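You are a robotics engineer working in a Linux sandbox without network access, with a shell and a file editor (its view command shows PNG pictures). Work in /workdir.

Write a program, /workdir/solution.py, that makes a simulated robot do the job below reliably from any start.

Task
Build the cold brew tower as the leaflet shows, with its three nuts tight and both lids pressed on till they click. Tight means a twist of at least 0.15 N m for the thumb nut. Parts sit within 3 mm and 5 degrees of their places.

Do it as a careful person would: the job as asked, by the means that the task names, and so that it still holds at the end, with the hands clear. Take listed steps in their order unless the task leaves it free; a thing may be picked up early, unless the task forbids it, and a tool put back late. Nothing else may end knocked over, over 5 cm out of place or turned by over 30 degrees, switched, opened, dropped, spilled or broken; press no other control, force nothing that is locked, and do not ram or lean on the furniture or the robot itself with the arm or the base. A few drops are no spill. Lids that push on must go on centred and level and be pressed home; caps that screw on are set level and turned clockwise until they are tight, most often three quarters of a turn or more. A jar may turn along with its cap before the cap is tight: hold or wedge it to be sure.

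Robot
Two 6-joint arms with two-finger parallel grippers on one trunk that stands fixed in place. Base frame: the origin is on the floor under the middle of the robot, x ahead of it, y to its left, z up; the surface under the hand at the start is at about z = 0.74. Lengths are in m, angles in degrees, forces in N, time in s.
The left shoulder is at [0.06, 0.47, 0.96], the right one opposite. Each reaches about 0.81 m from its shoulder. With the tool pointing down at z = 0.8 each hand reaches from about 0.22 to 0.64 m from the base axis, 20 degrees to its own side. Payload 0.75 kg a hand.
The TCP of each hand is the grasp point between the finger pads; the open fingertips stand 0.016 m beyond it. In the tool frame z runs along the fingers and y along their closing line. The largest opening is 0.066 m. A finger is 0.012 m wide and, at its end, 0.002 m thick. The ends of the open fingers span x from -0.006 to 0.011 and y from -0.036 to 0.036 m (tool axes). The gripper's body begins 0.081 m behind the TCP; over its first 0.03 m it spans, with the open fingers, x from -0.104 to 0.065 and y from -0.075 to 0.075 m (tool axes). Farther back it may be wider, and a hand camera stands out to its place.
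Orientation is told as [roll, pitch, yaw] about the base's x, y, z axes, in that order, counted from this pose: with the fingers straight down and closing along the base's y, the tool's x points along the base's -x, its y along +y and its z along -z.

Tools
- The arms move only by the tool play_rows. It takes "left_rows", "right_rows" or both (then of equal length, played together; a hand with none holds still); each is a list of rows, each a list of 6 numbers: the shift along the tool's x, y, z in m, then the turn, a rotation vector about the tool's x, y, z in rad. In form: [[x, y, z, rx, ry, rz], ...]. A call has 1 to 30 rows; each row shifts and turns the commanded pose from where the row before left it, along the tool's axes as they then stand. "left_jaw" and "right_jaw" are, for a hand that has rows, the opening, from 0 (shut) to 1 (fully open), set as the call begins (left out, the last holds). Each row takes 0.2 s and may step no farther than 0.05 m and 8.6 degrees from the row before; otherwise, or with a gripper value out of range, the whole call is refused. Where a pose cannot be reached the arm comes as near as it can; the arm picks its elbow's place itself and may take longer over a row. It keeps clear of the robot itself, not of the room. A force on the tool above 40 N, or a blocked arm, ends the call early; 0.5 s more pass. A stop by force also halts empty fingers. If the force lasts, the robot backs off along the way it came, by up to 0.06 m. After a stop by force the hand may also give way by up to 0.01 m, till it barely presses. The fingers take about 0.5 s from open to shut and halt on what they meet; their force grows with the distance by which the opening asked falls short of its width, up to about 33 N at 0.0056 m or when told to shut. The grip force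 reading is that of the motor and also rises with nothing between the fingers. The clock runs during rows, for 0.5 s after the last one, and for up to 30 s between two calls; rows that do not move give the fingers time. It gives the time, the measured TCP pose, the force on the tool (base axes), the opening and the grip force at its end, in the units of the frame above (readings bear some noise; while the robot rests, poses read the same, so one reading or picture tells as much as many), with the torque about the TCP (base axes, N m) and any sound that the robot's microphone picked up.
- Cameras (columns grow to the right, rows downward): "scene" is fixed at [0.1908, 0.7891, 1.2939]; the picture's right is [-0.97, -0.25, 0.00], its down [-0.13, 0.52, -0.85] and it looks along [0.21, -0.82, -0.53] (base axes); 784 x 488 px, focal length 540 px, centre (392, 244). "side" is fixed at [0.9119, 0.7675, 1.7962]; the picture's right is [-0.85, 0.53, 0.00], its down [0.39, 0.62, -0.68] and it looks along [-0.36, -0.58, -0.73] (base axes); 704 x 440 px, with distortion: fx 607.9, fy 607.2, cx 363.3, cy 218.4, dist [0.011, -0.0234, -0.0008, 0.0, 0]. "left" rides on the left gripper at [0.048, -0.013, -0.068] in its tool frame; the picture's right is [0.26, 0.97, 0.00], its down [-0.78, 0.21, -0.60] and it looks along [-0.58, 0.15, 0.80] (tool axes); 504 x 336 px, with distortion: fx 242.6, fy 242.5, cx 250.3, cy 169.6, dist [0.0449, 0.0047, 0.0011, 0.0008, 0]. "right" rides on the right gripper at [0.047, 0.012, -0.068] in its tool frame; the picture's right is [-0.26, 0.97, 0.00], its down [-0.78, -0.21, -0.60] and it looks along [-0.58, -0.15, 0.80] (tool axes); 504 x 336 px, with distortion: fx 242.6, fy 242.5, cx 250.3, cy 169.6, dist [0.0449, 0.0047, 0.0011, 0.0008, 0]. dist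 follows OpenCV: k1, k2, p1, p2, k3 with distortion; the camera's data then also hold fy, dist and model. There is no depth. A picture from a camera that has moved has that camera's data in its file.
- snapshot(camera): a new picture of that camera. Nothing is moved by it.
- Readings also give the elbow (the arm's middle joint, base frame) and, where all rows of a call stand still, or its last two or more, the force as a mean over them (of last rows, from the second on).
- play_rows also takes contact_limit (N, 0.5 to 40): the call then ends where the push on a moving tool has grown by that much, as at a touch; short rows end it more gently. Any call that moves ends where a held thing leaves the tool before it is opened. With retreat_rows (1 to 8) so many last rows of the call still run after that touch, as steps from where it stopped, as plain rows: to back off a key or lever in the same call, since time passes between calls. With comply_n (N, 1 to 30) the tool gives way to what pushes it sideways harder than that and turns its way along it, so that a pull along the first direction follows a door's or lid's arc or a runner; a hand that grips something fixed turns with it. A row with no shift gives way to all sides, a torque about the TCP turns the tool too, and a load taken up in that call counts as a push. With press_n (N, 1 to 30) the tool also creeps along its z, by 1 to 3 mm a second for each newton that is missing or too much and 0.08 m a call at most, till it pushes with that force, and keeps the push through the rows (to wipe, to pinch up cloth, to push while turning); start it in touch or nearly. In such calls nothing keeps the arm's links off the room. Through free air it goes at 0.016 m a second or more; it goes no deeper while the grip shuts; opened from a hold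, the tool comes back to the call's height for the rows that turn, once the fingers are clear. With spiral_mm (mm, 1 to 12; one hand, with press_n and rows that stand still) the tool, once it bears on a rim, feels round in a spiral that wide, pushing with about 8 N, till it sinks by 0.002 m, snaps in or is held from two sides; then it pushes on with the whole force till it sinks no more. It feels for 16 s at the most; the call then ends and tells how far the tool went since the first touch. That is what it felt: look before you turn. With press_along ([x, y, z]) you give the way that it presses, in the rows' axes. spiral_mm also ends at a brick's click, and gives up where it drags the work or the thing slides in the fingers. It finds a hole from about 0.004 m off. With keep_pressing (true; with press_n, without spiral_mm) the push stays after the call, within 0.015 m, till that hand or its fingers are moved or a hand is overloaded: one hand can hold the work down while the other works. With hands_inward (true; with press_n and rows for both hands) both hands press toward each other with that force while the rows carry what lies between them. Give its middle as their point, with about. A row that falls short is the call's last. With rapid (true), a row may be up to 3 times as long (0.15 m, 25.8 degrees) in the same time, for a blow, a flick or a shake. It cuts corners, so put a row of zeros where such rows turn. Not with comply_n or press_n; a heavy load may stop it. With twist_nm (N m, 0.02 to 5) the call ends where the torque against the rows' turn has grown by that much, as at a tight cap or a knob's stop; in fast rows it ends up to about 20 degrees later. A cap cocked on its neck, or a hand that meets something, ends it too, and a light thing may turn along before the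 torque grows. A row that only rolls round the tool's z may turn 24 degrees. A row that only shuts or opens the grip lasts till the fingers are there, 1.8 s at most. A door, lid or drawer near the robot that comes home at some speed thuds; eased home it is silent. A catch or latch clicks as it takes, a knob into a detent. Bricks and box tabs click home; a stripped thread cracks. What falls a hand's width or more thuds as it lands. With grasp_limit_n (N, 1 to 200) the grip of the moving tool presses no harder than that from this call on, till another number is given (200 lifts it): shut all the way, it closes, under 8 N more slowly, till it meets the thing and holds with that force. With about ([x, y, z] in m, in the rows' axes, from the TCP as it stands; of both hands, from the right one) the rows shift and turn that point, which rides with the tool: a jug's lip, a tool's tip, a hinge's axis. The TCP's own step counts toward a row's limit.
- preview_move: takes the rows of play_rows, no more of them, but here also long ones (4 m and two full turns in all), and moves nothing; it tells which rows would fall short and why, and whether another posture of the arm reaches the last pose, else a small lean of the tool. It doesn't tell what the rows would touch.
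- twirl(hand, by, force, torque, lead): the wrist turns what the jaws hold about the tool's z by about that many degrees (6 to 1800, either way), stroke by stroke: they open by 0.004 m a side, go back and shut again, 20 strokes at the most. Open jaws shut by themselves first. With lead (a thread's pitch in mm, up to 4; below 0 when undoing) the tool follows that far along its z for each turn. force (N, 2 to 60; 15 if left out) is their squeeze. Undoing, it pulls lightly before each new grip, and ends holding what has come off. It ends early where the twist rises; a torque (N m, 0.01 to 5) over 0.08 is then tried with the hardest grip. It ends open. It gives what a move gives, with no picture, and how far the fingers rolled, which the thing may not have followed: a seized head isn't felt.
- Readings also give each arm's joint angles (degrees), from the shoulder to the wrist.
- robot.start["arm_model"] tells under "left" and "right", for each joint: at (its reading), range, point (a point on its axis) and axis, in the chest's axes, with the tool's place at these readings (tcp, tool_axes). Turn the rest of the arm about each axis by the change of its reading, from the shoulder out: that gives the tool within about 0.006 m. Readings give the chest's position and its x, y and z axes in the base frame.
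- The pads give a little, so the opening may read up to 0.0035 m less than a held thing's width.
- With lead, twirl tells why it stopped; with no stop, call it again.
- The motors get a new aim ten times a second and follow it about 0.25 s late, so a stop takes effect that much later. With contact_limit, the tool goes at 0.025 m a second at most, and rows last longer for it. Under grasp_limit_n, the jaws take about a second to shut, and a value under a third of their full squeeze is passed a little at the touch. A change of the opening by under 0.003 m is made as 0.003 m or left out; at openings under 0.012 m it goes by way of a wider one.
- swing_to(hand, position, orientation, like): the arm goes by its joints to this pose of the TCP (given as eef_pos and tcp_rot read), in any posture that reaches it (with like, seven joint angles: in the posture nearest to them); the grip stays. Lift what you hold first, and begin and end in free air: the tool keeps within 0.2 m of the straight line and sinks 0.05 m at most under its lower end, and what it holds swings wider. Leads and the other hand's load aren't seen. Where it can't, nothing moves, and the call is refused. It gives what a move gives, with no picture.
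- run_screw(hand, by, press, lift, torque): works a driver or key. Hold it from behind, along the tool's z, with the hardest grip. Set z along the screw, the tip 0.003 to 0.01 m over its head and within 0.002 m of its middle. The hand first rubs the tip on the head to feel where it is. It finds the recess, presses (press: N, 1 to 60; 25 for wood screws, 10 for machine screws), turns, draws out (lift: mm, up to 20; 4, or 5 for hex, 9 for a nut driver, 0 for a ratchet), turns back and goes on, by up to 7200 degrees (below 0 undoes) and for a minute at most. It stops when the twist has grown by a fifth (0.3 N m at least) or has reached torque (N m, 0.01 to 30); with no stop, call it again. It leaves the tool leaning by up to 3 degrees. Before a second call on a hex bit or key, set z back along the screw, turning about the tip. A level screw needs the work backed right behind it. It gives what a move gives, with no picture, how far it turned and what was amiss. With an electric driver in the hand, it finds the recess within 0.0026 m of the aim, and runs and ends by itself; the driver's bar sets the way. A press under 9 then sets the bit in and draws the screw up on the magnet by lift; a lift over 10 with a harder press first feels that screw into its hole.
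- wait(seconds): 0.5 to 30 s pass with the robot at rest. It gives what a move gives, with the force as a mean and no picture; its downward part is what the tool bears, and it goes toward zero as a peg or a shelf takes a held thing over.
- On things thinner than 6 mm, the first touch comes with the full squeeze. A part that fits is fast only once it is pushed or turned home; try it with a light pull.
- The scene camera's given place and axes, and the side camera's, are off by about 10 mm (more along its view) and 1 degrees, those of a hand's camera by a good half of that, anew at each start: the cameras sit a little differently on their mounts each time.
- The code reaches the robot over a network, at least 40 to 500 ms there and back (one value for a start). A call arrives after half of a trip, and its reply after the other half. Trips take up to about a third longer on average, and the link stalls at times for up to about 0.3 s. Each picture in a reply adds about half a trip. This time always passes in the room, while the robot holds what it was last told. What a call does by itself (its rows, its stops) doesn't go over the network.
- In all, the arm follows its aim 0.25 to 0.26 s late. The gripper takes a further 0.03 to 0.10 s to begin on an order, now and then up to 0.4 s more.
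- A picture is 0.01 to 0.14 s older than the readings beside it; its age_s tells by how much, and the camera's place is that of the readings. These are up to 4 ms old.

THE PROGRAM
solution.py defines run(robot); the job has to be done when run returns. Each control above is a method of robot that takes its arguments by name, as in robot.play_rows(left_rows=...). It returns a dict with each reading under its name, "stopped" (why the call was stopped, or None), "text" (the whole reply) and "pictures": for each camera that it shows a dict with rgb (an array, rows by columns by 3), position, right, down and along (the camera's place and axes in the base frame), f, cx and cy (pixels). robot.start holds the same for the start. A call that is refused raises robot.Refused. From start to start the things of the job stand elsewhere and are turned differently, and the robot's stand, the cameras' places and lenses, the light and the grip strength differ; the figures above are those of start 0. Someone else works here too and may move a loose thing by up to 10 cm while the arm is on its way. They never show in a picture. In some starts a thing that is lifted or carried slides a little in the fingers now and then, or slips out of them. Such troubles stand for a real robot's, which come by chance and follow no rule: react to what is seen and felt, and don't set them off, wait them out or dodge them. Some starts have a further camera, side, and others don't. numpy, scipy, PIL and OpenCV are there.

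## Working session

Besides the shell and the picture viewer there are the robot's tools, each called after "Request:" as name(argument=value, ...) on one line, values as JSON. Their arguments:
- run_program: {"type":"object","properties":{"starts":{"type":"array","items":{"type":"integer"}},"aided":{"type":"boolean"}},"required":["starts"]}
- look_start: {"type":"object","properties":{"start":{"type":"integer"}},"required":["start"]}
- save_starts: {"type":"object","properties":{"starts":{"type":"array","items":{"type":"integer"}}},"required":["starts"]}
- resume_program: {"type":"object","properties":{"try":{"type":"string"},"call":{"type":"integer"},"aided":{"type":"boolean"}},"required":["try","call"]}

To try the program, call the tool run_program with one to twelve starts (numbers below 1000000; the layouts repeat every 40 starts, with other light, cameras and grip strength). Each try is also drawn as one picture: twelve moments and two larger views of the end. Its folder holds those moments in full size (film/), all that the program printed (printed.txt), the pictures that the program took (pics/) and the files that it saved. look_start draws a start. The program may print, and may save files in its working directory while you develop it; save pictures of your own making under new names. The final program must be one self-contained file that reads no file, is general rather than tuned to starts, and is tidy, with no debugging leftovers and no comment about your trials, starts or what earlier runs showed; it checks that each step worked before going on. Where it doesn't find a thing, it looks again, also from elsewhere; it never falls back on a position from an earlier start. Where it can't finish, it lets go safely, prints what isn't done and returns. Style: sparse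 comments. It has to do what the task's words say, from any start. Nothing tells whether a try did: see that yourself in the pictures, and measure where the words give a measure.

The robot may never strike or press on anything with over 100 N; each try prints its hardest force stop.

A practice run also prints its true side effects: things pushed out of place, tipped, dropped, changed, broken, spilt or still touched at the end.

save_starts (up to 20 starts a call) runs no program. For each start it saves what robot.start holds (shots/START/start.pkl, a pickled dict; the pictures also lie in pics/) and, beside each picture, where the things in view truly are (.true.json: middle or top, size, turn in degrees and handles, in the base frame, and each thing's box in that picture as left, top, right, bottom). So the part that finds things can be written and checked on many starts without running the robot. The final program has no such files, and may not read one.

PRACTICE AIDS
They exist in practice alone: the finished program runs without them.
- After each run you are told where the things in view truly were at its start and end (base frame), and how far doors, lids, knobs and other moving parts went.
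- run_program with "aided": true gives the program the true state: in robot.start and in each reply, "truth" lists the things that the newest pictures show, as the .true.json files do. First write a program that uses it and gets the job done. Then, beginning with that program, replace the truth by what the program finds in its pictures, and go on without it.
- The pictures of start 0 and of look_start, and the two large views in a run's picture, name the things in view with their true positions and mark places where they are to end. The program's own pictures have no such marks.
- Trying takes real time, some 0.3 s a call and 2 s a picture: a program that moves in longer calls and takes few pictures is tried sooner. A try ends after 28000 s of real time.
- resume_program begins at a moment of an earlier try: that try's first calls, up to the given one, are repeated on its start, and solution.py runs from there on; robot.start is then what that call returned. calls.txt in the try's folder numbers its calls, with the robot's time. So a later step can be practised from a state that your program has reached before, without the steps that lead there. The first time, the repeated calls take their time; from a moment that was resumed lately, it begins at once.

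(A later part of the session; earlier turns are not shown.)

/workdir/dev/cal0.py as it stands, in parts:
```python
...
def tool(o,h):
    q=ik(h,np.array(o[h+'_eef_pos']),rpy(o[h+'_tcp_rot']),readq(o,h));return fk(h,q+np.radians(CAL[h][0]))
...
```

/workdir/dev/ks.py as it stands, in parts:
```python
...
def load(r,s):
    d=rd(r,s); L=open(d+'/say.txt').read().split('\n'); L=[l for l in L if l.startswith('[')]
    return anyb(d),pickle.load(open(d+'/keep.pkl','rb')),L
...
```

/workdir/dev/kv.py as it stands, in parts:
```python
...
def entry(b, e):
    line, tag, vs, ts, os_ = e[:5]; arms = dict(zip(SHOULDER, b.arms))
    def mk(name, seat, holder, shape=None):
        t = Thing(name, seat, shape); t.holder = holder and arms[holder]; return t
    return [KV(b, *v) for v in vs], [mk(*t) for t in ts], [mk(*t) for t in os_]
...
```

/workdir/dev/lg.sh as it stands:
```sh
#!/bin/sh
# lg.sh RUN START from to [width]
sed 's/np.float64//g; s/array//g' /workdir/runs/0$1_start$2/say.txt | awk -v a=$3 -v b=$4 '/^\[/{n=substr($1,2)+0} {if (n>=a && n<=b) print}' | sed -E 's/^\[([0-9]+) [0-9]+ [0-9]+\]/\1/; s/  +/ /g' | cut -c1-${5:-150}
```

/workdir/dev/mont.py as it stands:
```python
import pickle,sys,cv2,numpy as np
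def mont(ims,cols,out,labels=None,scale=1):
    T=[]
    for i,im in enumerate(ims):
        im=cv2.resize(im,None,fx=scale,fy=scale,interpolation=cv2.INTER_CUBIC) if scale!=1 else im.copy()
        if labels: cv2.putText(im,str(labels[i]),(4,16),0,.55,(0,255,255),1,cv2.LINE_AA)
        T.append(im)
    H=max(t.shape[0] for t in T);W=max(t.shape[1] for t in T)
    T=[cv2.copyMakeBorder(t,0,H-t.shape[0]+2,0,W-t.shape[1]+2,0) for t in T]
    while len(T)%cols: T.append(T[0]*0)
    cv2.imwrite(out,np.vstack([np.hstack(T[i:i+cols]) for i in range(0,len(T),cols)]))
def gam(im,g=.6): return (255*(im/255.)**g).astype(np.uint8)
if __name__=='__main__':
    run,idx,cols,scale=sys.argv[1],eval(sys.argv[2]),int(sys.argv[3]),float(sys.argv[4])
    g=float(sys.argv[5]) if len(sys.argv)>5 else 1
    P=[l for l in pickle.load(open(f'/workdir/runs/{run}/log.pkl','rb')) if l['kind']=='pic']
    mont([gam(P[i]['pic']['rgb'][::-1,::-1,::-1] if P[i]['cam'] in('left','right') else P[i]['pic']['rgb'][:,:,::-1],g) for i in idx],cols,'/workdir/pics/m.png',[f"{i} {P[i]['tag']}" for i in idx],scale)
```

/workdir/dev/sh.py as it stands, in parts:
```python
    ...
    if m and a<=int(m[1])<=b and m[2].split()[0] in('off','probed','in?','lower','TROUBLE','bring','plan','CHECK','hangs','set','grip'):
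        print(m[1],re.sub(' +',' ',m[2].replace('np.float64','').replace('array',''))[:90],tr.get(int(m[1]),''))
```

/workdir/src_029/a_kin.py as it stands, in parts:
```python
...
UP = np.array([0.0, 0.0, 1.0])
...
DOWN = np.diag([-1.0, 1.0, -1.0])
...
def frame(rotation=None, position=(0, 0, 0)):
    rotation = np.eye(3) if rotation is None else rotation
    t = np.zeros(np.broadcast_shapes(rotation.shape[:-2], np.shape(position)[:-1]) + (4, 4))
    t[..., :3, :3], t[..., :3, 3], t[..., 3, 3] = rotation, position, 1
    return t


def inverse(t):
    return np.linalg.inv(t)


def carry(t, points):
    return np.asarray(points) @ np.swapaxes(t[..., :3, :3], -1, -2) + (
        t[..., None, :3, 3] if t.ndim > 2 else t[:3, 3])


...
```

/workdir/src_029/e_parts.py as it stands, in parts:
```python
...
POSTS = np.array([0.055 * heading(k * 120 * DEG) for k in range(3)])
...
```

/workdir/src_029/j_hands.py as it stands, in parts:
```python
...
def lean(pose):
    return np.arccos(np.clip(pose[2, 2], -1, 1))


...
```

```bash
cd /workdir; for d in runs/024_* runs/027_* runs/029_*; do echo "== $d"; grep -h "plan shelf\|sticks\|no way to bring the shelf\|stand \[" $d/say.txt | sed 's/np.float64//g; s/array//g' | sed -E 's/^\[([0-9]+) [0-9]+ [0-9]+\]/\1/; s/  +/ /g' | cut -c1-100 | awk '/stand/{s=$0; next} {if (s) print s; s=""; print}' | head -5; done
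```

```text
== runs/024_start53
133 stand [363.79 -61. 740.38] 0.9 to [360. -60. 741.46]
538 plan shelf left 1.26 (0.042, 50, ([-29., 55., 73., -56., 68., 122.]))
604 plan shelf right 0.87 (0.042, 50, ([ 29., 55., 75., 67., 50., -114.]))
670 plan shelf right 0.89 (0.042, 50, ([ 23., 50., 86., 67., 54., -124.]))
1028 plan shelf left 1.34 (0.042, 20, ([-28., 41., 89., -15., 66., 145.]))
== runs/024_start54
172 stand [ 334.41 -126.09 743.67] 3.7 to [ 335. -125. 744.9]
662 plan shelf left 1.2 (-0.042, 50, ([ -72., 45., 95., 81., 42., -124.]))
== runs/024_start55
129 stand [362.33 -80.52 742.32] -7.1 to [360. -80. 743.25]
551 plan shelf left 1.27 (0.042, 50, ([-24., 52., 79., -54., 69., 127.]))
640 plan shelf left 0.64 (0.042, 40, ([-55., 60., 58., 47., 48., -86.]))
1068 plan shelf left 1.33 (0.042, 30, ([-16., 41., 91., -25., 69., 141.]))
1130 plan shelf right 0.93 (-0.042, 30, ([41., 56., 63., 4., 31., -7.]))
== runs/024_start56
155 stand [338.74 -19.53 743.68] -0.0 to [335. -20. 740.93]
805 plan shelf left 1.24 (-0.042, 50, ([ -68., 37., 117., 89., 45., -145.]))
== runs/024_start57
== runs/024_start58
== runs/024_start59
137 stand [335.76 -19.23 744.01] 0.4 to [335. -20. 745.7]
693 plan shelf left 1.24 (0.042, 50, ([-11., 41., 106., -52., 66., 146.]))
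754 plan shelf left 0.84 (0.042, 50, ([-34., 46., 97., 66., -23., -46.]))
== runs/024_start60
155 stand [361.93 -18.57 739.05] 1.2 to [360. -20. 738.65]
525 plan shelf left 1.27 (0.042, 50, ([-19., 50., 85., -52., 71., 133.]))
575 plan shelf left 0.68 (0.042, 50, ([ -51., 54., 78., 80., 32., -109.]))
631 plan shelf left 0.65 (0.042, 50, ([ -49., 54., 79., 88., 22., -107.]))
1091 plan shelf left 1.33 (0.042, 20, ([-15., 36., 99., -17., 61., 144.]))
== runs/024_start61
131 stand [338.03 -60.29 741.75] 1.5 to [335. -60. 742.39]
484 plan shelf left 1.28 (0.042, 60, ([-23., 51., 90., -63., 73., 140.]))
527 plan shelf left 1.28 (0.042, 60, ([-23., 51., 91., -63., 73., 141.]))
566 plan shelf left 1.27 (0.042, 60, ([-23., 48., 98., -68., 68., 143.]))
614 plan shelf left 1.28 (0.042, 60, ([-31., 50., 93., -77., 61., 137.]))
== runs/024_start62
== runs/027_start63
128 stand [338.95 -21.39 741.03] 3.8 to [335. -20. 740.43]
677 plan shelf left 1.16 (-0.042, 5, ([-42., 33., 102., 7., 43., -75.]))
1060 plan shelf left 1.34 (0.042, 5, ([ -22., 19., 130., 5., 35., -146.]))
== runs/027_start64
134 stand [336.21 -19.2 740.94] 3.5 to [335. -20. 739.77]
540 plan shelf left 1.22 (-0.042, 5, ([-40., 28., 111., 7., 40., -77.]))
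932 plan shelf left 1.34 (0.042, 5, ([ -18., 15., 137., 6., 32., -143.]))
== runs/027_start65
560 stand [325.47 -23.35 736.28] -7.6 to [325.47 -23.35 736.28]
930 plan shelf left 1.24 (-0.042, 5, ([-37., 35., 98., 7., 45., -72.]))
1173 plan shelf left 1.24 (-0.042, 5, ([-39., 29., 111., 0., 35., -1.]))
1588 plan shelf left 1.31 (0.042, 5, ([ -3., 22., 126., -0., 28., 2.]))
== runs/027_start66
129 stand [360.83 -76.75 741.48] -2.6 to [360. -75. 740.65]
542 plan shelf left 0.97 (-0.042, 40, ([-32., 41., 98., -52., 55., 127.]))
== runs/027_start67
200 stand [337.23 -21.78 740.19] 1.2 to [335. -20. 737.75]
684 plan shelf left 1.23 (-0.042, 5, ([-46., 25., 118., -6., 34., 46.]))
1259 plan shelf left 1.34 (0.042, 5, ([-21., 24., 120., -8., 37., 107.]))
== runs/027_start68
135 stand [336.08 -22.81 740.74] -0.2 to [335. -20. 741.57]
518 plan shelf left 1.23 (-0.042, 5, ([-49., 25., 119., -6., 33., 47.]))
864 plan shelf left 1.35 (-0.042, 5, ([ -20., 24., 120., 5., 40., -144.]))
905 plan shelf left 1.35 (-0.042, 5, ([ -20., 24., 120., 5., 40., -143.]))
== runs/027_start69
157 stand [339.09 -21.4 739.03] -1.1 to [335. -20. 739.58]
840 plan shelf left 1.21 (-0.042, 5, ([-47., 23., 121., -6., 32., 45.]))
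1241 plan shelf left 1.34 (0.042, 5, ([-20., 22., 124., -9., 35., 104.]))
== runs/027_start70
150 stand [371.28 -20.37 744.6 ] 1.6 to [370. -20. 747.59]
700 plan shelf left 0.97 (0.042, 40, ([-21., 46., 86., -47., 61., 122.]))
816 TROUBLE Awkward('no way to bring the shelf in')
840 plan shelf left 0.97 (0.042, 40, ([-28., 61., 55., -30., 91., 135.]))
1045 TROUBLE Awkward('no way to bring the shelf in')
== runs/027_start71
152 stand [335.48 -17.54 740.4 ] 1.0 to [335.48 -17.54 740.4 ]
607 plan shelf left 1.25 (-0.042, 5, ([-41., 29., 110., 8., 40., -79.]))
947 plan shelf left 1.34 (-0.042, 5, ([ -7., 21., 126., 5., 37., -144.]))
== runs/027_start72
132 stand [337.73 -21.98 739.66] 1.4 to [335. -20. 740.74]
597 plan shelf left 1.22 (-0.042, 5, ([-46., 23., 121., -6., 32., 48.]))
1001 plan shelf left 1.34 (0.042, 5, ([-20., 23., 122., -8., 36., 107.]))
== runs/027_start73
130 stand [341.43 -21.57 738.8 ] 1.1 to [335. -20. 737.18]
513 plan shelf left 1.05 (-0.042, 5, ([-40., 26., 115., 8., 37., -71.]))
583 TROUBLE Trouble('the shelf sticks on its way down')
652 TROUBLE Trouble('the shelf sticks on its way down')
659 TROUBLE Awkward('no way to bring the shelf in')
== runs/027_start74
131 stand [362.9 0.15 739.68] -4.3 to [360. 0. 742.96]
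516 plan shelf left 1.26 (-0.042, 5, ([-37., 33., 102., 7., 43., -76.]))
865 plan shelf left 1.35 (0.042, 5, ([ -2., 18., 131., 0., 26., -0.]))
== runs/029_start106
129 stand [363.04 -75.76 741.86] -1.2 to [360. -75. 741.62]
516 plan shelf left 0.53 (0.042, 35, 0.004, ([-33., 46., 83., -46., 50., 104.]))
672 TROUBLE Trouble('the shelf sticks on its way down')
739 TROUBLE Trouble('the shelf sticks on its way down')
855 TROUBLE Trouble('the shelf sticks on its way down')
== runs/029_start75
153 stand [341.44 -22.14 737.22] 1.2 to [335. -20. 736.83]
573 plan shelf left 1.19 (-0.042, 5, 0.0015, ([-47., 26., 117., -6., 33., 50.]))
== runs/029_start76
130 stand [ 359.07 -124.31 741.52] -3.4 to [ 359.07 -124.31 741.52]
591 plan shelf right 0.51 (0.042, 35, 0.004, ([ 67., 65., 44., -36., 56., 74.]))
955 plan shelf left 0.97 (0.042, 35, 0.004, ([-28., 54., 67., -29., 82., 134.]))
998 plan shelf right 0.99 (-0.042, 35, 0.004, ([ 64., 60., 54., -25., 36., 43.]))
== runs/029_start77
134 stand [332.6 -64.26 744.4 ] -5.4 to [335. -65. 746.59]
586 plan shelf left 0.56 (0.042, 35, 0.004, ([-35., 44., 88., -47., 50., 109.]))
600 TROUBLE Awkward('no way to bring the shelf in')
623 plan shelf left 0.56 (0.042, 35, 0.004, ([-42., 63., 48., -27., 92., 132.]))
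638 TROUBLE Awkward('no way to bring the shelf in')
== runs/029_start78
151 stand [360.19 -70.85 737.26] -5.3 to [355. -70. 737.24]
564 plan shelf left 0.52 (-0.042, 35, 0.004, ([-28., 39., 99., -42., 58., 130.]))
578 TROUBLE Awkward('no way to bring the shelf in')
606 plan shelf left 0.55 (0.042, 35, 0.004, ([ -57., 51., 74., 23., 83., -146.]))
676 TROUBLE Trouble('the shelf sticks on its way down')
== runs/029_start79
130 stand [356.73 -20.79 738.14] 7.6 to [355. -20. 740.1]
511 plan shelf left 0.99 (-0.042, 5, 0.0015, ([-43., 40., 89., 6., 49., -71.]))
854 plan shelf left 1.32 (0.042, 5, 0.0015, ([-13., 23., 124., 2., 28., -14.]))
== runs/029_start81
200 stand [334.89 -14.21 739.57] -3.9 to [335. -15. 737.96]
684 plan shelf left 1.24 (-0.042, 5, 0.0015, ([-40., 28., 112., 8., 38., -76.]))
1025 plan shelf left 1.32 (-0.042, 5, 0.0015, ([ -5., 21., 126., 5., 37., -145.]))
1066 plan shelf left 1.33 (-0.042, 5, 0.0015, ([ -4., 20., 128., 5., 36., -147.]))
== runs/029_start83
131 stand [336.28 -48.94 740.86] -4.3 to [335. -45. 740.65]
511 plan shelf left 0.55 (0.042, 35, 0.004, ([-32., 42., 93., -46., 52., 115.]))
928 plan shelf left 1.32 (0.042, 15, 0.0015, ([ -42., 25., 119., 14., 48., -147.]))
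== runs/029_start85
230 stand [337.02 -71.2 740.49] -1.9 to [335. -70. 739.35]
615 plan shelf left 0.44 (-0.042, 35, 0.004, ([-37., 38., 102., -46., 53., 126.]))
961 plan shelf left 1.32 (0.042, 22, 0.0015, ([-33., 38., 95., -17., 64., 146.]))
== runs/029_start87
131 stand [357.06 -19.39 738.93] -2.5 to [355. -20. 737.71]
528 plan shelf left 1.18 (-0.042, 5, 0.0015, ([-41., 29., 111., -6., 37., 53.]))
858 plan shelf left 1.32 (-0.042, 5, 0.0015, ([-26., 24., 120., 4., 31., -24.]))
== runs/029_start90
154 stand [337.52 -81.16 742.63] -1.6 to [335. -80. 744.66]
607 plan shelf left 0.55 (-0.042, 35, 0.004, ([-39., 37., 103., -48., 51., 125.]))
721 TROUBLE Trouble('the shelf sticks on its way down')
729 TROUBLE Awkward('no way to bring the shelf in')
752 plan shelf left 0.54 (-0.042, 35, 0.004, ([-39., 38., 102., -47., 52., 125.]))
== runs/029_start91
```

```bash
cd /workdir; cat dev/ks.py | head -50; python3 dev/ks.py 29:78:651:gauge full=1
```

```text
# ks.py RUN:START:CALL[:tag[:views]] ... [opts]  : shows the KEEP entries made at those calls
from kv import *
import functools
@functools.cache
def load(r,s):
    d=rd(r,s); L=open(d+'/say.txt').read().split('\n'); L=[l for l in L if l.startswith('[')]
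    return anyb(d),pickle.load(open(d+'/keep.pkl','rb')),L
def at(r,s,call,tag=None):
    b,K,L=load(r,s); return [(b,e) for e in K if L[e[0]-1].startswith(f'[{call} ') and (not tag or e[1]==tag)]
if __name__=='__main__':
    opts=dict(x.split('=') for x in sys.argv[1:] if '=' in x); ims=[];labs=[]
    for x in sys.argv[1:]:
        if '=' in x: continue
        r,s,call,*rest=x.split(':'); tag=rest[0] if rest else None
        for b,e in at(r,s,call,tag)[:1 if tag else None]:
            V,T,O=entry(b,e)
            for k,v in enumerate(V):
                if len(rest)>1 and str(k) not in rest[1]: continue
                if 'full' in opts:
                    im=np.ascontiguousarray(gam(np.ascontiguousarray(v.rgb[...,::-1]),.7))
                    if 'bare' not in opts:
                        for t,col in zip(T,itertools.cycle([(0,255,0),(255,0,255)])):
                            for p in v.project(carry(t.seen_in(v),outline(t,v,T+O)[0])): cv2.circle(im,(int(p[0]*8),int(p[1]*8)),5,col,-1,cv2.LINE_AA,3)
                    ims.append(np.ascontiguousarray(im[::-1,::-1]))
                else: ims.append(overlay(v,[] if 'bare' in opts else T,T[0],size=int(opts.get('size',300)),zoom=float(opts['zoom']) if 'zoom' in opts else None,others=T+O))
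                labs.append(f'{s}:{call}.{k} {e[1]} {v.arm.hand[0]}')
    mont(ims,int(opts.get('cols',min(len(ims),3 if 'full' in opts else 4))),'/workdir/pics/m.png',labs)
```

View /workdir/pics/m.png

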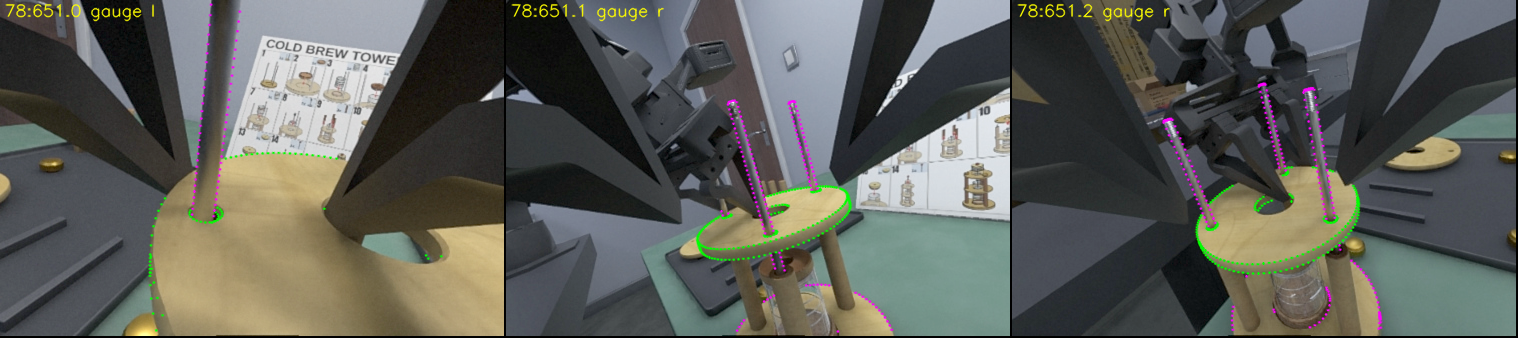

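```bash
cd /workdir; cat dev/lib.py; cat dev/kv.py | head -40; cat dev/tr.py | head -40
```

```text
import glob,sys,types,pickle,json,time
_m=sys.modules.setdefault('sol',types.ModuleType('sol'))
for _f in sorted(glob.glob('/workdir/src/*.py'))+['/workdir/dev/harness.py']: exec(compile(open(_f).read(),_f,'exec'),_m.__dict__)
globals().update({k:v for k,v in _m.__dict__.items() if not k.startswith('__')})
sol=_m;_m._register()
sys.path.insert(0,'/workdir/dev')
from mont import mont,gam
def rundir(n): return glob.glob(f'/workdir/runs/{int(n):03d}_*')[0]
def ld(n,name): return pickle.load(open(f'{rundir(n)}/{name}.pkl','rb'))
def upright(v,g=.7): return gam(np.ascontiguousarray(v.rgb[::-1,::-1,::-1]),g)
def ld(n,name,s=None): return pickle.load(open(glob.glob(f'/workdir/runs/{int(n):03d}_start{"*" if s is None else s}')[0]+f'/{name}.pkl','rb'))
def overlay(v,things,around=None,size=320,zoom=None,others=None,g=1):
    c=around if around is not None else things[0];T=c.seen_in(v);px=v.project(carry(T,c.shape.skin));px=np.clip(px,0,[503,335]);lo,hi=px.min(0),px.max(0)
    S=max(hi-lo)*1.15+10 if zoom is None else zoom;k=size/S;o=(lo+hi)/2-S/2
    im=cv2.warpAffine(np.clip(v.tones,0,255).astype(np.uint8)[...,::-1],np.array([[k,0,-o[0]*k],[0,k,-o[1]*k]]),(size,size),flags=cv2.INTER_CUBIC)
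    for t,col in zip(things,itertools.cycle([(0,255,0),(255,0,255),(0,255,255)])):
        P,_=outline(t,v,others or things)
        for p in (v.project(carry(t.seen_in(v),P))-o)*k: cv2.circle(im,(int(p[0]*8),int(p[1]*8)),6,col,-1,cv2.LINE_AA,3)
    return np.ascontiguousarray(im[::-1,::-1])
# kv.py RUN [start] idx...   : shows KEEP entries with overlays
from lib import *
class KV(View):
    def __init__(s, b, hand, png, pose, tools, widths):
        arm = dict(zip(SHOULDER, b.arms))[hand]; p = arm.lens
        s.arm, s.rgb = arm, cv2.imdecode(png, 1)
        s.focal = np.array([p["f"], p.get("fy", p["f"])]); s.centre = np.array([p["cx"], p["cy"]]); s.bend = np.asarray(p.get("dist", np.zeros(5)), float)
        s.pose, s.eye, s.tools, s.widths = pose, pose[:3, 3], tools, widths; s.first = pose, tools
    def locate(s): s.pose, s.tools = s.first; s.eye = s.pose[:3, 3]
def rd(n, s=None): return glob.glob(f'/workdir/runs/{int(n):03d}_start{"*" if s is None else s}')[0]
def anyb(d):
    c = sorted(glob.glob(d + '/cp_*.pkl')) + glob.glob(d + '/last.pkl') + [f'/workdir/dev/b{d.split("start")[-1]}.pkl']
    return pickle.load(open(c[0], 'rb'))
def entry(b, e):
    line, tag, vs, ts, os_ = e[:5]; arms = dict(zip(SHOULDER, b.arms))
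    def mk(name, seat, holder, shape=None):
        t = Thing(name, seat, shape); t.holder = holder and arms[holder]; return t
    return [KV(b, *v) for v in vs], [mk(*t) for t in ts], [mk(*t) for t in os_]
if __name__ == '__main__':
    a = sys.argv[1].split(':'); d = rd(*a); b = anyb(d); K = pickle.load(open(d + '/keep.pkl', 'rb'))
    if len(sys.argv) == 2:
        print(' | '.join(f'{i} {e[1]} {e[3][0][0]} L{e[0]}' for i, e in enumerate(K))); sys.exit()
    opts = dict(x.split('=') for x in sys.argv[2:] if '=' in x); ims = []; labs = []
    for x in sys.argv[2:]:
        if '=' in x: continue
        i, *j = x.split('.'); V, T, O = entry(b, K[int(i)])
        for k, v in enumerate(V):
            if j and str(k) not in j[0]: continue
            ims.append(upright(v) if 'full' in opts else overlay(v, [] if 'bare' in opts else T, T[0], size=int(opts.get('size', 300)), zoom=float(opts['zoom']) if 'zoom' in opts else None, others=T + O))
            labs.append(f'{i}.{k} {K[int(i)][1]} {v.arm.hand[0]}')
    mont(ims, int(opts.get('cols', min(len(ims), 2 if 'full' in opts else 4))), '/workdir/pics/m.png', labs)
# tr.py RUN:START a b [names]: calls with forces and truth of named things
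from lib import *
from kv import rd
d=rd(*sys.argv[1].split(':')); C=pickle.load(open(d+'/calls.pkl','rb'))
a,b=int(sys.argv[2]),int(sys.argv[3]); names=sys.argv[4:]
last={}
for n,name,kw,o in C:
    if a<=n<=b:
        s=f"{n} {o.get('time',0):.0f} {name[:5]} "
        if name=='play_rows':
            h='left' if 'left_rows' in kw else 'right'
            s+=f"{h[0]} r{len(kw[h+'_rows'])} j{kw.get(h+'_jaw','')!s:.4} pos {np.array(o[h+'_eef_pos'])*1000} q {np.delete(o[h+'_joint angles'],2).round()} F {o[h+'_wrist_force']} w {o[h+'_grip_width']} {str(o['stopped'] or '')[:60]}"
        if name=='snapshot': s+=kw['camera']
        for t in o.get('truth') or []:
            if any(x in t['name'] for x in names):
                p=np.array(t['centre'])*1000
                if all(norm(p-x)>0.4 for x in last.setdefault(t['name'],[])[-30:]): s+=f"\n      {t['name']} {p} yaw {t['yaw']} tilt {t['tilt']}"; last[t['name']].append(p)
        print(s)
```

```bash
cd /workdir; cat > dev/s1.py <<'E'
from ks import *
for r,s in [(29,78),(29,90),(29,106),(27,73),(29,83),(29,85),(29,76),(27,70),(27,66)]:
    b,K,L=load(r,s)
    print('==',r,s)
    for e in K:
        if e[1]!='gauge' or e[3][0][0]!='shelf': continue
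        V,T,O=entry(b,e); load_,base=T; arm=load_.holder; tool=V[0].tools[arm.hand]
        h=(inverse(base.seat)@tool@load_.seat)[2,3]*1000
        if h>236: 
            continue
        tips=carry(inverse(tool),carry(base.seat,POSTS+0.235*UP))*1000
        if arm.hand=='left': tips=tips*[1,-1,1]
        print(L[e[0]-1].split()[0],arm.hand,'h',round(h,1),'tilt',round(np.degrees(lean(tool@frame(DOWN)))),tips.round().tolist())
E
cd dev; OMP_NUM_THREADS=1 python3 s1.py
```

```text
== 29 78
[640 left h 222.5 tilt 34 [[-45.0, 50.0, 35.0], [15.0, -12.0, -7.0], [29.0, 82.0, -15.0]]
[651 left h 137.2 tilt 34 [[-92.0, 51.0, -36.0], [-32.0, -9.0, -79.0], [-18.0, 85.0, -85.0]]
[659 left h 137.4 tilt 34 [[-92.0, 51.0, -36.0], [-32.0, -10.0, -78.0], [-17.0, 84.0, -85.0]]
[668 left h 136.3 tilt 33 [[-92.0, 50.0, -37.0], [-32.0, -10.0, -79.0], [-17.0, 84.0, -86.0]]
[676 left h 135.9 tilt 33 [[-93.0, 50.0, -37.0], [-32.0, -11.0, -79.0], [-18.0, 83.0, -86.0]]
[710 left h 222.6 tilt 33 [[-46.0, 49.0, 35.0], [15.0, -12.0, -6.0], [29.0, 82.0, -14.0]]
[721 left h 139.1 tilt 34 [[-91.0, 52.0, -34.0], [-31.0, -8.0, -78.0], [-16.0, 86.0, -83.0]]
[729 left h 136.1 tilt 33 [[-92.0, 51.0, -38.0], [-31.0, -10.0, -79.0], [-17.0, 84.0, -86.0]]
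[738 left h 138.2 tilt 33 [[-91.0, 50.0, -36.0], [-30.0, -10.0, -78.0], [-16.0, 84.0, -84.0]]
[746 left h 137.3 tilt 33 [[-91.0, 51.0, -37.0], [-31.0, -10.0, -79.0], [-17.0, 84.0, -85.0]]
[804 left h 223.9 tilt 35 [[31.0, -88.0, -16.0], [19.0, 6.0, -7.0], [-42.0, -54.0, 36.0]]
[821 left h 219.3 tilt 35 [[27.0, -90.0, -18.0], [16.0, 5.0, -9.0], [-46.0, -55.0, 32.0]]
[855 left h 227.0 tilt 35 [[32.0, -89.0, -11.0], [19.0, 5.0, -4.0], [-42.0, -55.0, 39.0]]
[866 left h 135.9 tilt 36 [[-22.0, -88.0, -86.0], [-34.0, 7.0, -77.0], [-94.0, -53.0, -34.0]]
[875 left h 134.4 tilt 35 [[-22.0, -88.0, -88.0], [-34.0, 6.0, -79.0], [-94.0, -54.0, -37.0]]
[883 left h 135.4 tilt 35 [[-21.0, -88.0, -87.0], [-33.0, 6.0, -79.0], [-94.0, -53.0, -36.0]]
[891 left h 135.5 tilt 35 [[-20.0, -89.0, -87.0], [-33.0, 5.0, -79.0], [-93.0, -55.0, -36.0]]
[921 left h 224.1 tilt 35 [[31.0, -89.0, -14.0], [19.0, 5.0, -6.0], [-42.0, -54.0, 36.0]]
[940 left h 222.2 tilt 34 [[29.0, -89.0, -15.0], [17.0, 5.0, -7.0], [-44.0, -55.0, 35.0]]
[951 left h 133.9 tilt 35 [[-22.0, -88.0, -88.0], [-34.0, 6.0, -80.0], [-95.0, -53.0, -37.0]]
[959 left h 134.3 tilt 35 [[-21.0, -88.0, -88.0], [-34.0, 6.0, -80.0], [-94.0, -54.0, -37.0]]
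[967 left h 132.9 tilt 35 [[-22.0, -89.0, -89.0], [-35.0, 5.0, -81.0], [-95.0, -55.0, -38.0]]
[975 left h 132.4 tilt 35 [[-22.0, -89.0, -90.0], [-34.0, 5.0, -82.0], [-95.0, -55.0, -39.0]]
[1007 left h 225.4 tilt 34 [[32.0, -89.0, -13.0], [19.0, 5.0, -5.0], [-42.0, -55.0, 37.0]]
[1018 left h 135.1 tilt 35 [[-20.0, -90.0, -88.0], [-33.0, 4.0, -80.0], [-93.0, -56.0, -37.0]]
[1026 left h 132.4 tilt 35 [[-22.0, -91.0, -89.0], [-35.0, 3.0, -82.0], [-95.0, -56.0, -39.0]]
[1035 left h 133.5 tilt 35 [[-22.0, -89.0, -88.0], [-35.0, 5.0, -80.0], [-95.0, -54.0, -37.0]]
[1044 left h 135.3 tilt 35 [[-20.0, -88.0, -88.0], [-33.0, 6.0, -80.0], [-93.0, -54.0, -37.0]]
[1106 left h 224.2 tilt 35 [[30.0, -90.0, -15.0], [17.0, 4.0, -6.0], [-44.0, -57.0, 36.0]]
[1127 left h 220.1 tilt 34 [[28.0, -89.0, -18.0], [15.0, 4.0, -9.0], [-46.0, -57.0, 32.0]]
[1148 left h 221.7 tilt 33 [[29.0, -90.0, -16.0], [16.0, 4.0, -7.0], [-46.0, -57.0, 33.0]]
[1167 left h 223.7 tilt 33 [[31.0, -89.0, -14.0], [18.0, 5.0, -6.0], [-44.0, -56.0, 34.0]]
[1186 left h 222.6 tilt 33 [[30.0, -90.0, -15.0], [17.0, 4.0, -6.0], [-45.0, -57.0, 33.0]]
[1205 left h 222.7 tilt 32 [[30.0, -90.0, -15.0], [17.0, 4.0, -6.0], [-45.0, -56.0, 33.0]]
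== 29 90
[686 left h 220.5 tilt 33 [[27.0, -79.0, -22.0], [10.0, 14.0, -12.0], [-49.0, -49.0, 26.0]]
[697 left h 136.0 tilt 33 [[-19.0, -84.0, -92.0], [-35.0, 10.0, -84.0], [-95.0, -52.0, -43.0]]
[705 left h 138.1 tilt 32 [[-16.0, -83.0, -90.0], [-32.0, 10.0, -83.0], [-93.0, -52.0, -44.0]]
[713 left h 138.0 tilt 31 [[-15.0, -82.0, -91.0], [-31.0, 12.0, -83.0], [-92.0, -50.0, -45.0]]
[721 left h 138.4 tilt 31 [[-15.0, -84.0, -90.0], [-31.0, 10.0, -83.0], [-92.0, -52.0, -44.0]]
[830 left h 222.2 tilt 35 [[26.0, -82.0, -19.0], [12.0, 12.0, -12.0], [-48.0, -49.0, 31.0]]
[840 left h 137.0 tilt 33 [[-20.0, -82.0, -91.0], [-33.0, 12.0, -83.0], [-95.0, -48.0, -42.0]]
[848 left h 137.6 tilt 33 [[-19.0, -83.0, -91.0], [-32.0, 12.0, -83.0], [-94.0, -48.0, -43.0]]
[856 left h 138.4 tilt 32 [[-18.0, -83.0, -89.0], [-31.0, 12.0, -82.0], [-94.0, -48.0, -43.0]]
[864 left h 138.5 tilt 32 [[-18.0, -82.0, -90.0], [-30.0, 12.0, -82.0], [-93.0, -48.0, -43.0]]
== 29 106
[637 left h 229.4 tilt 34 [[-41.0, 51.0, 40.0], [20.0, -8.0, -2.0], [32.0, 86.0, -9.0]]
[648 left h 136.6 tilt 35 [[-94.0, 51.0, -35.0], [-34.0, -9.0, -78.0], [-22.0, 86.0, -85.0]]
[656 left h 136.4 tilt 35 [[-94.0, 52.0, -35.0], [-34.0, -7.0, -79.0], [-21.0, 87.0, -86.0]]
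[664 left h 134.3 tilt 35 [[-94.0, 51.0, -38.0], [-33.0, -8.0, -81.0], [-21.0, 86.0, -88.0]]
[672 left h 135.0 tilt 35 [[-94.0, 52.0, -37.0], [-33.0, -8.0, -80.0], [-21.0, 87.0, -87.0]]
[704 left h 222.6 tilt 34 [[-46.0, 51.0, 35.0], [16.0, -8.0, -6.0], [28.0, 86.0, -15.0]]
[715 left h 135.3 tilt 35 [[-94.0, 52.0, -36.0], [-34.0, -7.0, -80.0], [-21.0, 87.0, -86.0]]
[723 left h 133.9 tilt 34 [[-94.0, 51.0, -39.0], [-33.0, -8.0, -81.0], [-21.0, 86.0, -88.0]]
[731 left h 134.2 tilt 34 [[-94.0, 52.0, -39.0], [-32.0, -7.0, -82.0], [-20.0, 87.0, -88.0]]
[739 left h 135.6 tilt 34 [[-93.0, 52.0, -38.0], [-32.0, -7.0, -80.0], [-20.0, 87.0, -87.0]]
[799 left h 233.4 tilt 33 [[-39.0, 50.0, 43.0], [23.0, -8.0, 1.0], [35.0, 86.0, -5.0]]
[820 left h 224.7 tilt 33 [[-44.0, 51.0, 35.0], [18.0, -8.0, -6.0], [30.0, 86.0, -13.0]]
[831 left h 135.8 tilt 34 [[-94.0, 52.0, -37.0], [-32.0, -7.0, -80.0], [-20.0, 87.0, -87.0]]
[839 left h 135.2 tilt 35 [[-95.0, 50.0, -36.0], [-34.0, -9.0, -79.0], [-22.0, 85.0, -87.0]]
[847 left h 136.2 tilt 35 [[-94.0, 51.0, -36.0], [-33.0, -8.0, -79.0], [-21.0, 86.0, -87.0]]
[855 left h 135.8 tilt 35 [[-94.0, 52.0, -36.0], [-34.0, -7.0, -79.0], [-21.0, 87.0, -86.0]]
[919 right h 222.7 tilt 34 [[28.0, -84.0, -18.0], [-48.0, -56.0, 33.0], [9.0, 9.0, -6.0]]
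[928 right h 133.1 tilt 34 [[-21.0, -87.0, -90.0], [-97.0, -57.0, -41.0], [-39.0, 7.0, -81.0]]
[935 right h 137.0 tilt 31 [[-13.0, -87.0, -88.0], [-92.0, -57.0, -43.0], [-32.0, 6.0, -81.0]]
[942 right h 138.4 tilt 29 [[-11.0, -88.0, -86.0], [-91.0, -58.0, -43.0], [-30.0, 5.0, -80.0]]
[950 right h 140.3 tilt 29 [[-9.0, -88.0, -84.0], [-89.0, -58.0, -42.0], [-28.0, 5.0, -79.0]]
[1062 right h 222.1 tilt 35 [[27.0, -85.0, -19.0], [-47.0, -54.0, 32.0], [12.0, 8.0, -8.0]]
[1443 left h 226.0 tilt 24 [[-32.0, 4.0, 18.0], [52.0, 30.0, -20.0], [-11.0, 97.0, 8.0]]
== 27 73
[547 left h 227.1 tilt 5 [[9.0, -94.0, 7.0], [45.0, -6.0, 3.0], [-49.0, -18.0, 12.0]]
[557 left h 207.7 tilt 6 [[9.0, -94.0, -14.0], [44.0, -6.0, -19.0], [-49.0, -19.0, -9.0]]
[567 left h 137.0 tilt 9 [[-4.0, -93.0, -84.0], [32.0, -5.0, -90.0], [-61.0, -17.0, -76.0]]
[574 left h 136.1 tilt 9 [[-5.0, -94.0, -85.0], [33.0, -7.0, -91.0], [-61.0, -18.0, -76.0]]
[583 left h 138.4 tilt 9 [[-4.0, -96.0, -82.0], [32.0, -8.0, -89.0], [-61.0, -20.0, -74.0]]
[617 left h 228.0 tilt 9 [[10.0, -94.0, 6.0], [45.0, -6.0, 2.0], [-48.0, -19.0, 16.0]]
[629 left h 135.9 tilt 9 [[-6.0, -93.0, -85.0], [32.0, -6.0, -90.0], [-62.0, -17.0, -76.0]]
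[636 left h 135.9 tilt 10 [[-7.0, -93.0, -85.0], [30.0, -6.0, -91.0], [-63.0, -17.0, -75.0]]
[644 left h 136.4 tilt 10 [[-7.0, -93.0, -85.0], [31.0, -6.0, -91.0], [-63.0, -17.0, -75.0]]
[652 left h 136.4 tilt 10 [[-7.0, -94.0, -85.0], [31.0, -6.0, -91.0], [-63.0, -17.0, -74.0]]
[731 left h 232.4 tilt 6 [[10.0, -94.0, 13.0], [46.0, -6.0, 8.0], [-48.0, -18.0, 17.0]]
[749 left h 232.4 tilt 6 [[10.0, -94.0, 13.0], [47.0, -7.0, 7.0], [-47.0, -18.0, 17.0]]
[767 left h 226.5 tilt 6 [[9.0, -94.0, 6.0], [46.0, -6.0, 2.0], [-48.0, -18.0, 11.0]]
[776 left h 212.8 tilt 7 [[9.0, -94.0, -8.0], [45.0, -6.0, -15.0], [-49.0, -19.0, -3.0]]
[787 left h 139.4 tilt 11 [[-7.0, -93.0, -82.0], [30.0, -6.0, -88.0], [-63.0, -17.0, -71.0]]
[794 left h 138.5 tilt 11 [[-9.0, -93.0, -82.0], [29.0, -6.0, -89.0], [-64.0, -17.0, -71.0]]
[801 left h 138.0 tilt 11 [[-8.0, -93.0, -83.0], [29.0, -6.0, -90.0], [-64.0, -17.0, -72.0]]
[865 left h 224.2 tilt 5 [[4.0, -94.0, 5.0], [48.0, -10.0, 1.0], [-47.0, -14.0, 9.0]]
[1193 left h 229.1 tilt 15 [[-48.0, 26.0, 21.0], [43.0, 7.0, -3.0], [13.0, 97.0, 5.0]]
[1255 left h 232.6 tilt 11 [[-47.0, 25.0, 21.0], [45.0, 8.0, 3.0], [14.0, 97.0, 9.0]]
[1290 left h 228.5 tilt 9 [[-49.0, 28.0, 16.0], [43.0, 7.0, 0.0], [15.0, 97.0, 4.0]]
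== 29 83
[563 left h 222.9 tilt 35 [[-44.0, 52.0, 36.0], [14.0, -11.0, -5.0], [30.0, 82.0, -15.0]]
[963 left h 221.5 tilt 15 [[-49.0, 18.0, 13.0], [43.0, 9.0, -11.0], [5.0, 96.0, -2.0]]
== 29 85
[654 left h 223.0 tilt 34 [[28.0, -81.0, -18.0], [12.0, 13.0, -8.0], [-47.0, -50.0, 33.0]]
[997 left h 222.5 tilt 22 [[-32.0, 4.0, 12.0], [51.0, 35.0, -22.0], [-16.0, 97.0, 5.0]]
== 29 76
[628 right h 221.4 tilt 35 [[-45.0, -52.0, 31.0], [14.0, 10.0, -10.0], [29.0, -83.0, -20.0]]
[1039 right h 221.7 tilt 34 [[-45.0, 28.0, 33.0], [12.0, 94.0, -6.0], [31.0, 1.0, -18.0]]
== 27 70
[810 left h 229.5 tilt 37 [[-41.0, 45.0, 42.0], [20.0, -8.0, -9.0], [29.0, 87.0, -7.0]]
[991 left h 228.7 tilt 40 [[-40.0, 46.0, 45.0], [18.0, -9.0, -8.0], [28.0, 86.0, -9.0]]
[1038 left h 229.8 tilt 37 [[-41.0, 46.0, 42.0], [20.0, -9.0, -7.0], [30.0, 86.0, -7.0]]
[1115 left h 226.7 tilt 36 [[-44.0, 45.0, 37.0], [19.0, -8.0, -11.0], [26.0, 87.0, -10.0]]
[1196 left h 229.0 tilt 37 [[-41.0, 46.0, 40.0], [20.0, -9.0, -8.0], [29.0, 86.0, -10.0]]
[1208 left h 138.9 tilt 37 [[-95.0, 52.0, -31.0], [-35.0, -4.0, -80.0], [-25.0, 90.0, -82.0]]
[1217 left h 135.7 tilt 34 [[-94.0, 50.0, -41.0], [-31.0, -6.0, -84.0], [-20.0, 88.0, -88.0]]
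[1225 left h 137.1 tilt 33 [[-93.0, 49.0, -41.0], [-29.0, -8.0, -83.0], [-19.0, 87.0, -87.0]]
[1232 left h 137.7 tilt 32 [[-92.0, 49.0, -41.0], [-28.0, -8.0, -83.0], [-18.0, 87.0, -87.0]]
[1459 left h 232.4 tilt 38 [[-40.0, -44.0, 43.0], [29.0, -84.0, -8.0], [21.0, 11.0, -4.0]]
== 27 66
```

```bash
cd /workdir; dev/lg.sh 29 83 556 580 | grep -v "in hand\|viewp"; dev/lg.sh 29 85 650 670| grep -v "in hand\|viewp"; dev/lg.sh 29 76 620 645| grep -v "in hand\|viewp"; dev/lg.sh 29 106 915 1085| grep -v "in hand\|viewp"
```

```text
557 probed [ 0.21 0.15 124.23] [ -0.2 0.31 -10.86] [-0.3 1.3 1.5]
563 gauge 431/470 81/117 79/114 [0.93 0.76 0.59] tower [-0.19 0.85 0.33] [ 0.03 0.01 -0.65] local [-0.08 0.03 -0.01] foot [0.03 0.01 0.12]
563 in? [ 0.89 -12.1 0.23]
564 lower 71 [-0.26 -0.06 1.19] [ 0.4 -0.5 1.4]
565 lower 35 [-0.71 -0.15 1.64] [-0.1 -1.3 1.8]
566 lower -2 [-0.34 0.42 1.46] [0.8 0. 1.1]
574 tower 0.81 [0.79 0.83] [300. 263.] [ 1.47 -1.5 -0.5 ] [-0.01 -0.02 0.44] 0.29 arms [-0.13 -1.37 -0.22]
574 CHECK shelf 1.09 [-1. 0.73 0.76] [-0.05 0.09]
574 CHECKPOINT 7
574 ===== cup
654 gauge 441/485 70/116 77/128 [0.35 0.72 0.62] tower [ 0.83 -0.4 0.45] [-0.01 0.01 -0.61] local [ 0.09 -0.14 0.06] foot [0.12 0.05 0.02]
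654 in? [ 1.18 -11.99 0.15]
655 lower 72 [ 0.39 -0.12 -1.12] [-0.1 1.1 0.3]
656 lower 35 [-0.17 0.25 0.34] [ 1.3 -1.1 1.5]
657 lower -2 [1.17 0.95 2.12] [0.2 1.1 5.2]
666 tower 0.78 [0.76 0.81] [305. 209.] [ 1.81 -0.36 0.24] [ 0.04 0.07 -0.16] 0.48 arms [-0.53 0.21 0.27]
666 CHECK shelf 1.02 [ 0.95 -0.38 0.44] [-0.03 0.37]
666 CHECKPOINT 7
666 ===== cup
622 probed [ 0.01 -0.21 124.04] [ -0.69 -0.18 -12.07] [0.9 1.1 0.7]
628 gauge 276/306 81/103 119/159 [0.74 0.75 0.75] tower [-0.87 0.64 0.62] [ 0.02 -0.01 -0.65] local [-0. 0.17 0.02] foot [0.07 0.05 0. ]
628 in? [ 1.24 -13.64 0.19]
629 lower 70 [-0.61 -0.4 -0.23] [ 0.1 -0.4 2. ]
630 lower 34 [-0.47 -0.26 -1. ] [-0.4 -1.1 1.7]
631 lower -2 [-1.43 0.61 4.59] [-0.8 -0.1 6.4]
640 tower 0.75 [0.7 0.85] [389. 227.] [-0.51 0.43 -0.96] [-0.03 -0.04 -0.64] 0.4 arms [-0.3 -0.01 -0.07]
640 CHECK shelf 1.26 [0.37 0.47 0.1 ] [0.18 0.11]
640 CHECKPOINT 7
640 ===== cup
919 gauge 405/452 95/129 91/124 [0.71 0.86 0.58] tower [ 0.03 0.29 -0.76] [ 0.01 -0.06 -0.42] local [-0.05 -0.03 -0.07] foot [-0.03 -0.07 -0.25]
919 in? [ 2.38 -12.29 0.94]
920 lower 71 [-0.09 -0.25 1.39] [0.9 1. 2.6]
921 lower 35 [-0.22 -0.26 0. ] [0.8 0.7 1.1]
922 lower -2 [ 1.07 0.09 18.28] [-3.2 -8.3 21.4]
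928 gauge 451/493 202/257 629/863 [0.56 0.8 0.71] tower [-0.12 0.44 1.06] [-0.02 0.03 0.72] local [0.1 0.05 0.4 ] foot [ 0. -0.03 0.03]
929 lower -2 [-2.23 2.3 18.43] [-3.2 -9.5 23.2]
935 gauge 465/512 180/257 662/919 [0.45 0.71 0.79] tower [-0.68 -0.7 -0.47] [ 0.03 0.04 -0.85] local [ 0.08 -0.1 0.36] foot [-0.1 0.18 0.3 ]
936 lower -2 [ 0.44 -0.27 19.55] [-1. -8. 24.1]
942 gauge 457/499 203/249 625/877 [0.45 0.78 0.7 ] tower [-0.55 0.28 0.41] [ 0. 0.03 -0.07] local [-0.03 0.05 0.42] foot [-0.06 0.1 0.18]
943 lower -2 [ 1.67 -0.39 19.65] [-2.4 -9. 25.3]
950 gauge 444/488 183/214 533/806 [0.44 0.64 0.76] tower [ 0.27 -0.18 -0.84] [ 0. 0.01 -0.04] local [0.03 0.05 0.58] foot [-0. 0.07 0.1 ]
950 TROUBLE Trouble('the shelf sticks on its way down')
959 tower 0.73 [0.73 0.71] [654. 77.] [ 0.75 -2.95 -0.29] [-0.01 0. 0.07] 0.2 arms [-0.4 0.07 -0.37]
959 tower 0.73 [0.73 0.7 ] [654. 77.] [-0.01 -0.03 -0.16] [-0.01 0. -0. ] 0.19 arms [-0.35 0. -0.42]
959 tower 0.73 [0.73 0.7 ] [654. 77.] [-0. 0. -0.1] [-0. 0. 0.] 0.19 arms [-0.37 -0.03 -0.44]
959 bring -0.11 [[42.0, 16.0, 84.0, 28.0, 78.0, -93.0], [42.0, 25.0, 97.0, 32.0, 59.0, -105.0]]
959 TROUBLE Awkward('no way to bring the shelf in')
970 set down shelf [399.12 102.23 756.48]
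977 tower 0.82 [0.76 0.88] [569. 571.] [-0.44 0.81 -0.54] [-0.01 -0.01 -0.34] 0.18 arms [-0.18 -0.05 0.95]
977 tower 0.82 [0.76 0.88] [569. 571.] [ 0. -0.01 -0.3 ] [-0.01 -0.01 -0.01] 0.18 arms [-0.17 -0.05 0.7 ]
977 tower 0.82 [0.76 0.88] [569. 571.] [ 0.01 -0.03 -0.18] [-0.01 -0.01 0. ] 0.18 arms [-0.17 -0.07 0.56]
982 inspect shelf 0.98 [-1.17 -0.61 -0.23] [397.95 101.62 756.25]
982 plan shelf right 0.56 (0.042, 35, 0.004, ([ 62., 55., 65., 10., 26., -16.]))
988 last look 0.67 119.0 0.88 [0.1 0.1 0.15]
993 reach [0.94 1.51 3.6 ] [-1.8 -2.5 2.5]
994 reach [-0.22 0.33 2.26] [-2.5 -3.9 0.4]
995 reach [0.05 1.01 1.69] [-2.4 -4. 1.4]
997 grip 52.2 [1.44 1.71 2.38]
999 bring -0.3 [[42.0, 16.0, 84.0, 29.0, 78.0, -93.0], [42.0, 26.0, 97.0, 33.0, 59.0, -105.0]]
999 TROUBLE Awkward('no way to bring the shelf in')
1009 set down shelf [398.35 102.61 756.48]
1016 tower 0.81 [0.78 0.84] [617. 622.] [-0.56 0.08 -0.08] [-0.01 0.01 0.2 ] 0.16 arms [ 0.15 0.3 -0.31]
1016 tower 0.81 [0.78 0.85] [617. 622.] [-0.01 -0.01 -0.05] [-0.01 0.01 0. ] 0.15 arms [ 0.14 0.29 -0.35]
1016 tower 0.81 [0.78 0.84] [617. 622.] [ 0.01 -0.07 -0.06] [-0.01 0. -0.01] 0.14 arms [ 0.16 0.25 -0.41]
1021 inspect shelf 1.1 [-1.77 -0.98 -0.24] [396.58 101.63 756.24]
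1021 plan shelf right 0.56 (0.042, 35, 0.004, ([64., 56., 62., -5., 26., 7.]))
1028 last look 0.6 105.0 1.02 [ 0.35 -0.04 0.48]
1033 reach [0.07 0.34 0.68] [-2.9 -4.8 2.4]
1034 grip 52.2 [-0.15 0.8 0.86]
1036 bring 0.62 [[39.0, 17.0, 85.0, 35.0, 80.0, -97.0], [39.0, 27.0, 97.0, 40.0, 63.0, -111.0]]
1048 gauge 402/475 98/121 98/123 [1. 0.78 0.8 ] tower [0.3 1.61 1.31] [0.01 0.01 0. ] local [-0.06 -0.07 0.07] foot [0.04 0.11 0.07]
1048 off [ -0.53 -4.78 129.75] 0.3 0.62
1056 probed [ 0.45 1.1 126.02] [ -0.63 0.06 -10.77] [-0.5 1.5 2.3]
1062 gauge 402/458 92/132 83/120 [0.44 0.9 0.61] tower [-0.07 -0.52 -0.02] [0.02 0.01 0.35] local [ 0.04 -0.04 0.01] foot [ 0.06 -0.04 -0.02]
1062 in? [ 1.56 -12.89 0.29]
1063 lower 71 [-0.2 -0.03 1.02] [0.9 0. 1.5]
1064 lower 35 [ 0.19 -0.1 0.34] [1.6 1.5 2.1]
1065 lower -2 [0.56 0.12 4.8 ] [ 0.2 -2.4 7.7]
1073 tower 0.8 [0.78 0.81] [237. 227.] [-0.24 -0.92 -0.41] [ 0.01 0.03 -0.43] 0.16 arms [-0.66 0.65 0.23]
1073 CHECK shelf 1.18 [0.3 0.38 0.91] [-0.3 -0.06]
1073 CHECKPOINT 7
1073 ===== cup
1079 inspect cup 1.37 [ 0.83 -0.38 -0.15] [ 731.77 -463.81 741.52]
1079 plan cup right 1.34 (0.0, 80, 0.057, ([ 1., 57., 86., 1., -43., -1.]))
```

```bash
cd /workdir; python3 dev/ks.py 29:78:651:gauge:12 29:106:928:gauge:12 29:90:697:gauge:12  full=1 bare=1 cols=2; python3 - <<'E'
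import cv2
im=cv2.imread('/workdir/pics/m.png'); print(im.shape); cv2.imwrite('/workdir/pics/m.png',cv2.resize(im,None,fx=1.6,fy=1.6,interpolation=cv2.INTER_CUBIC))
E
```

```text
(1014, 1012, 3)
```

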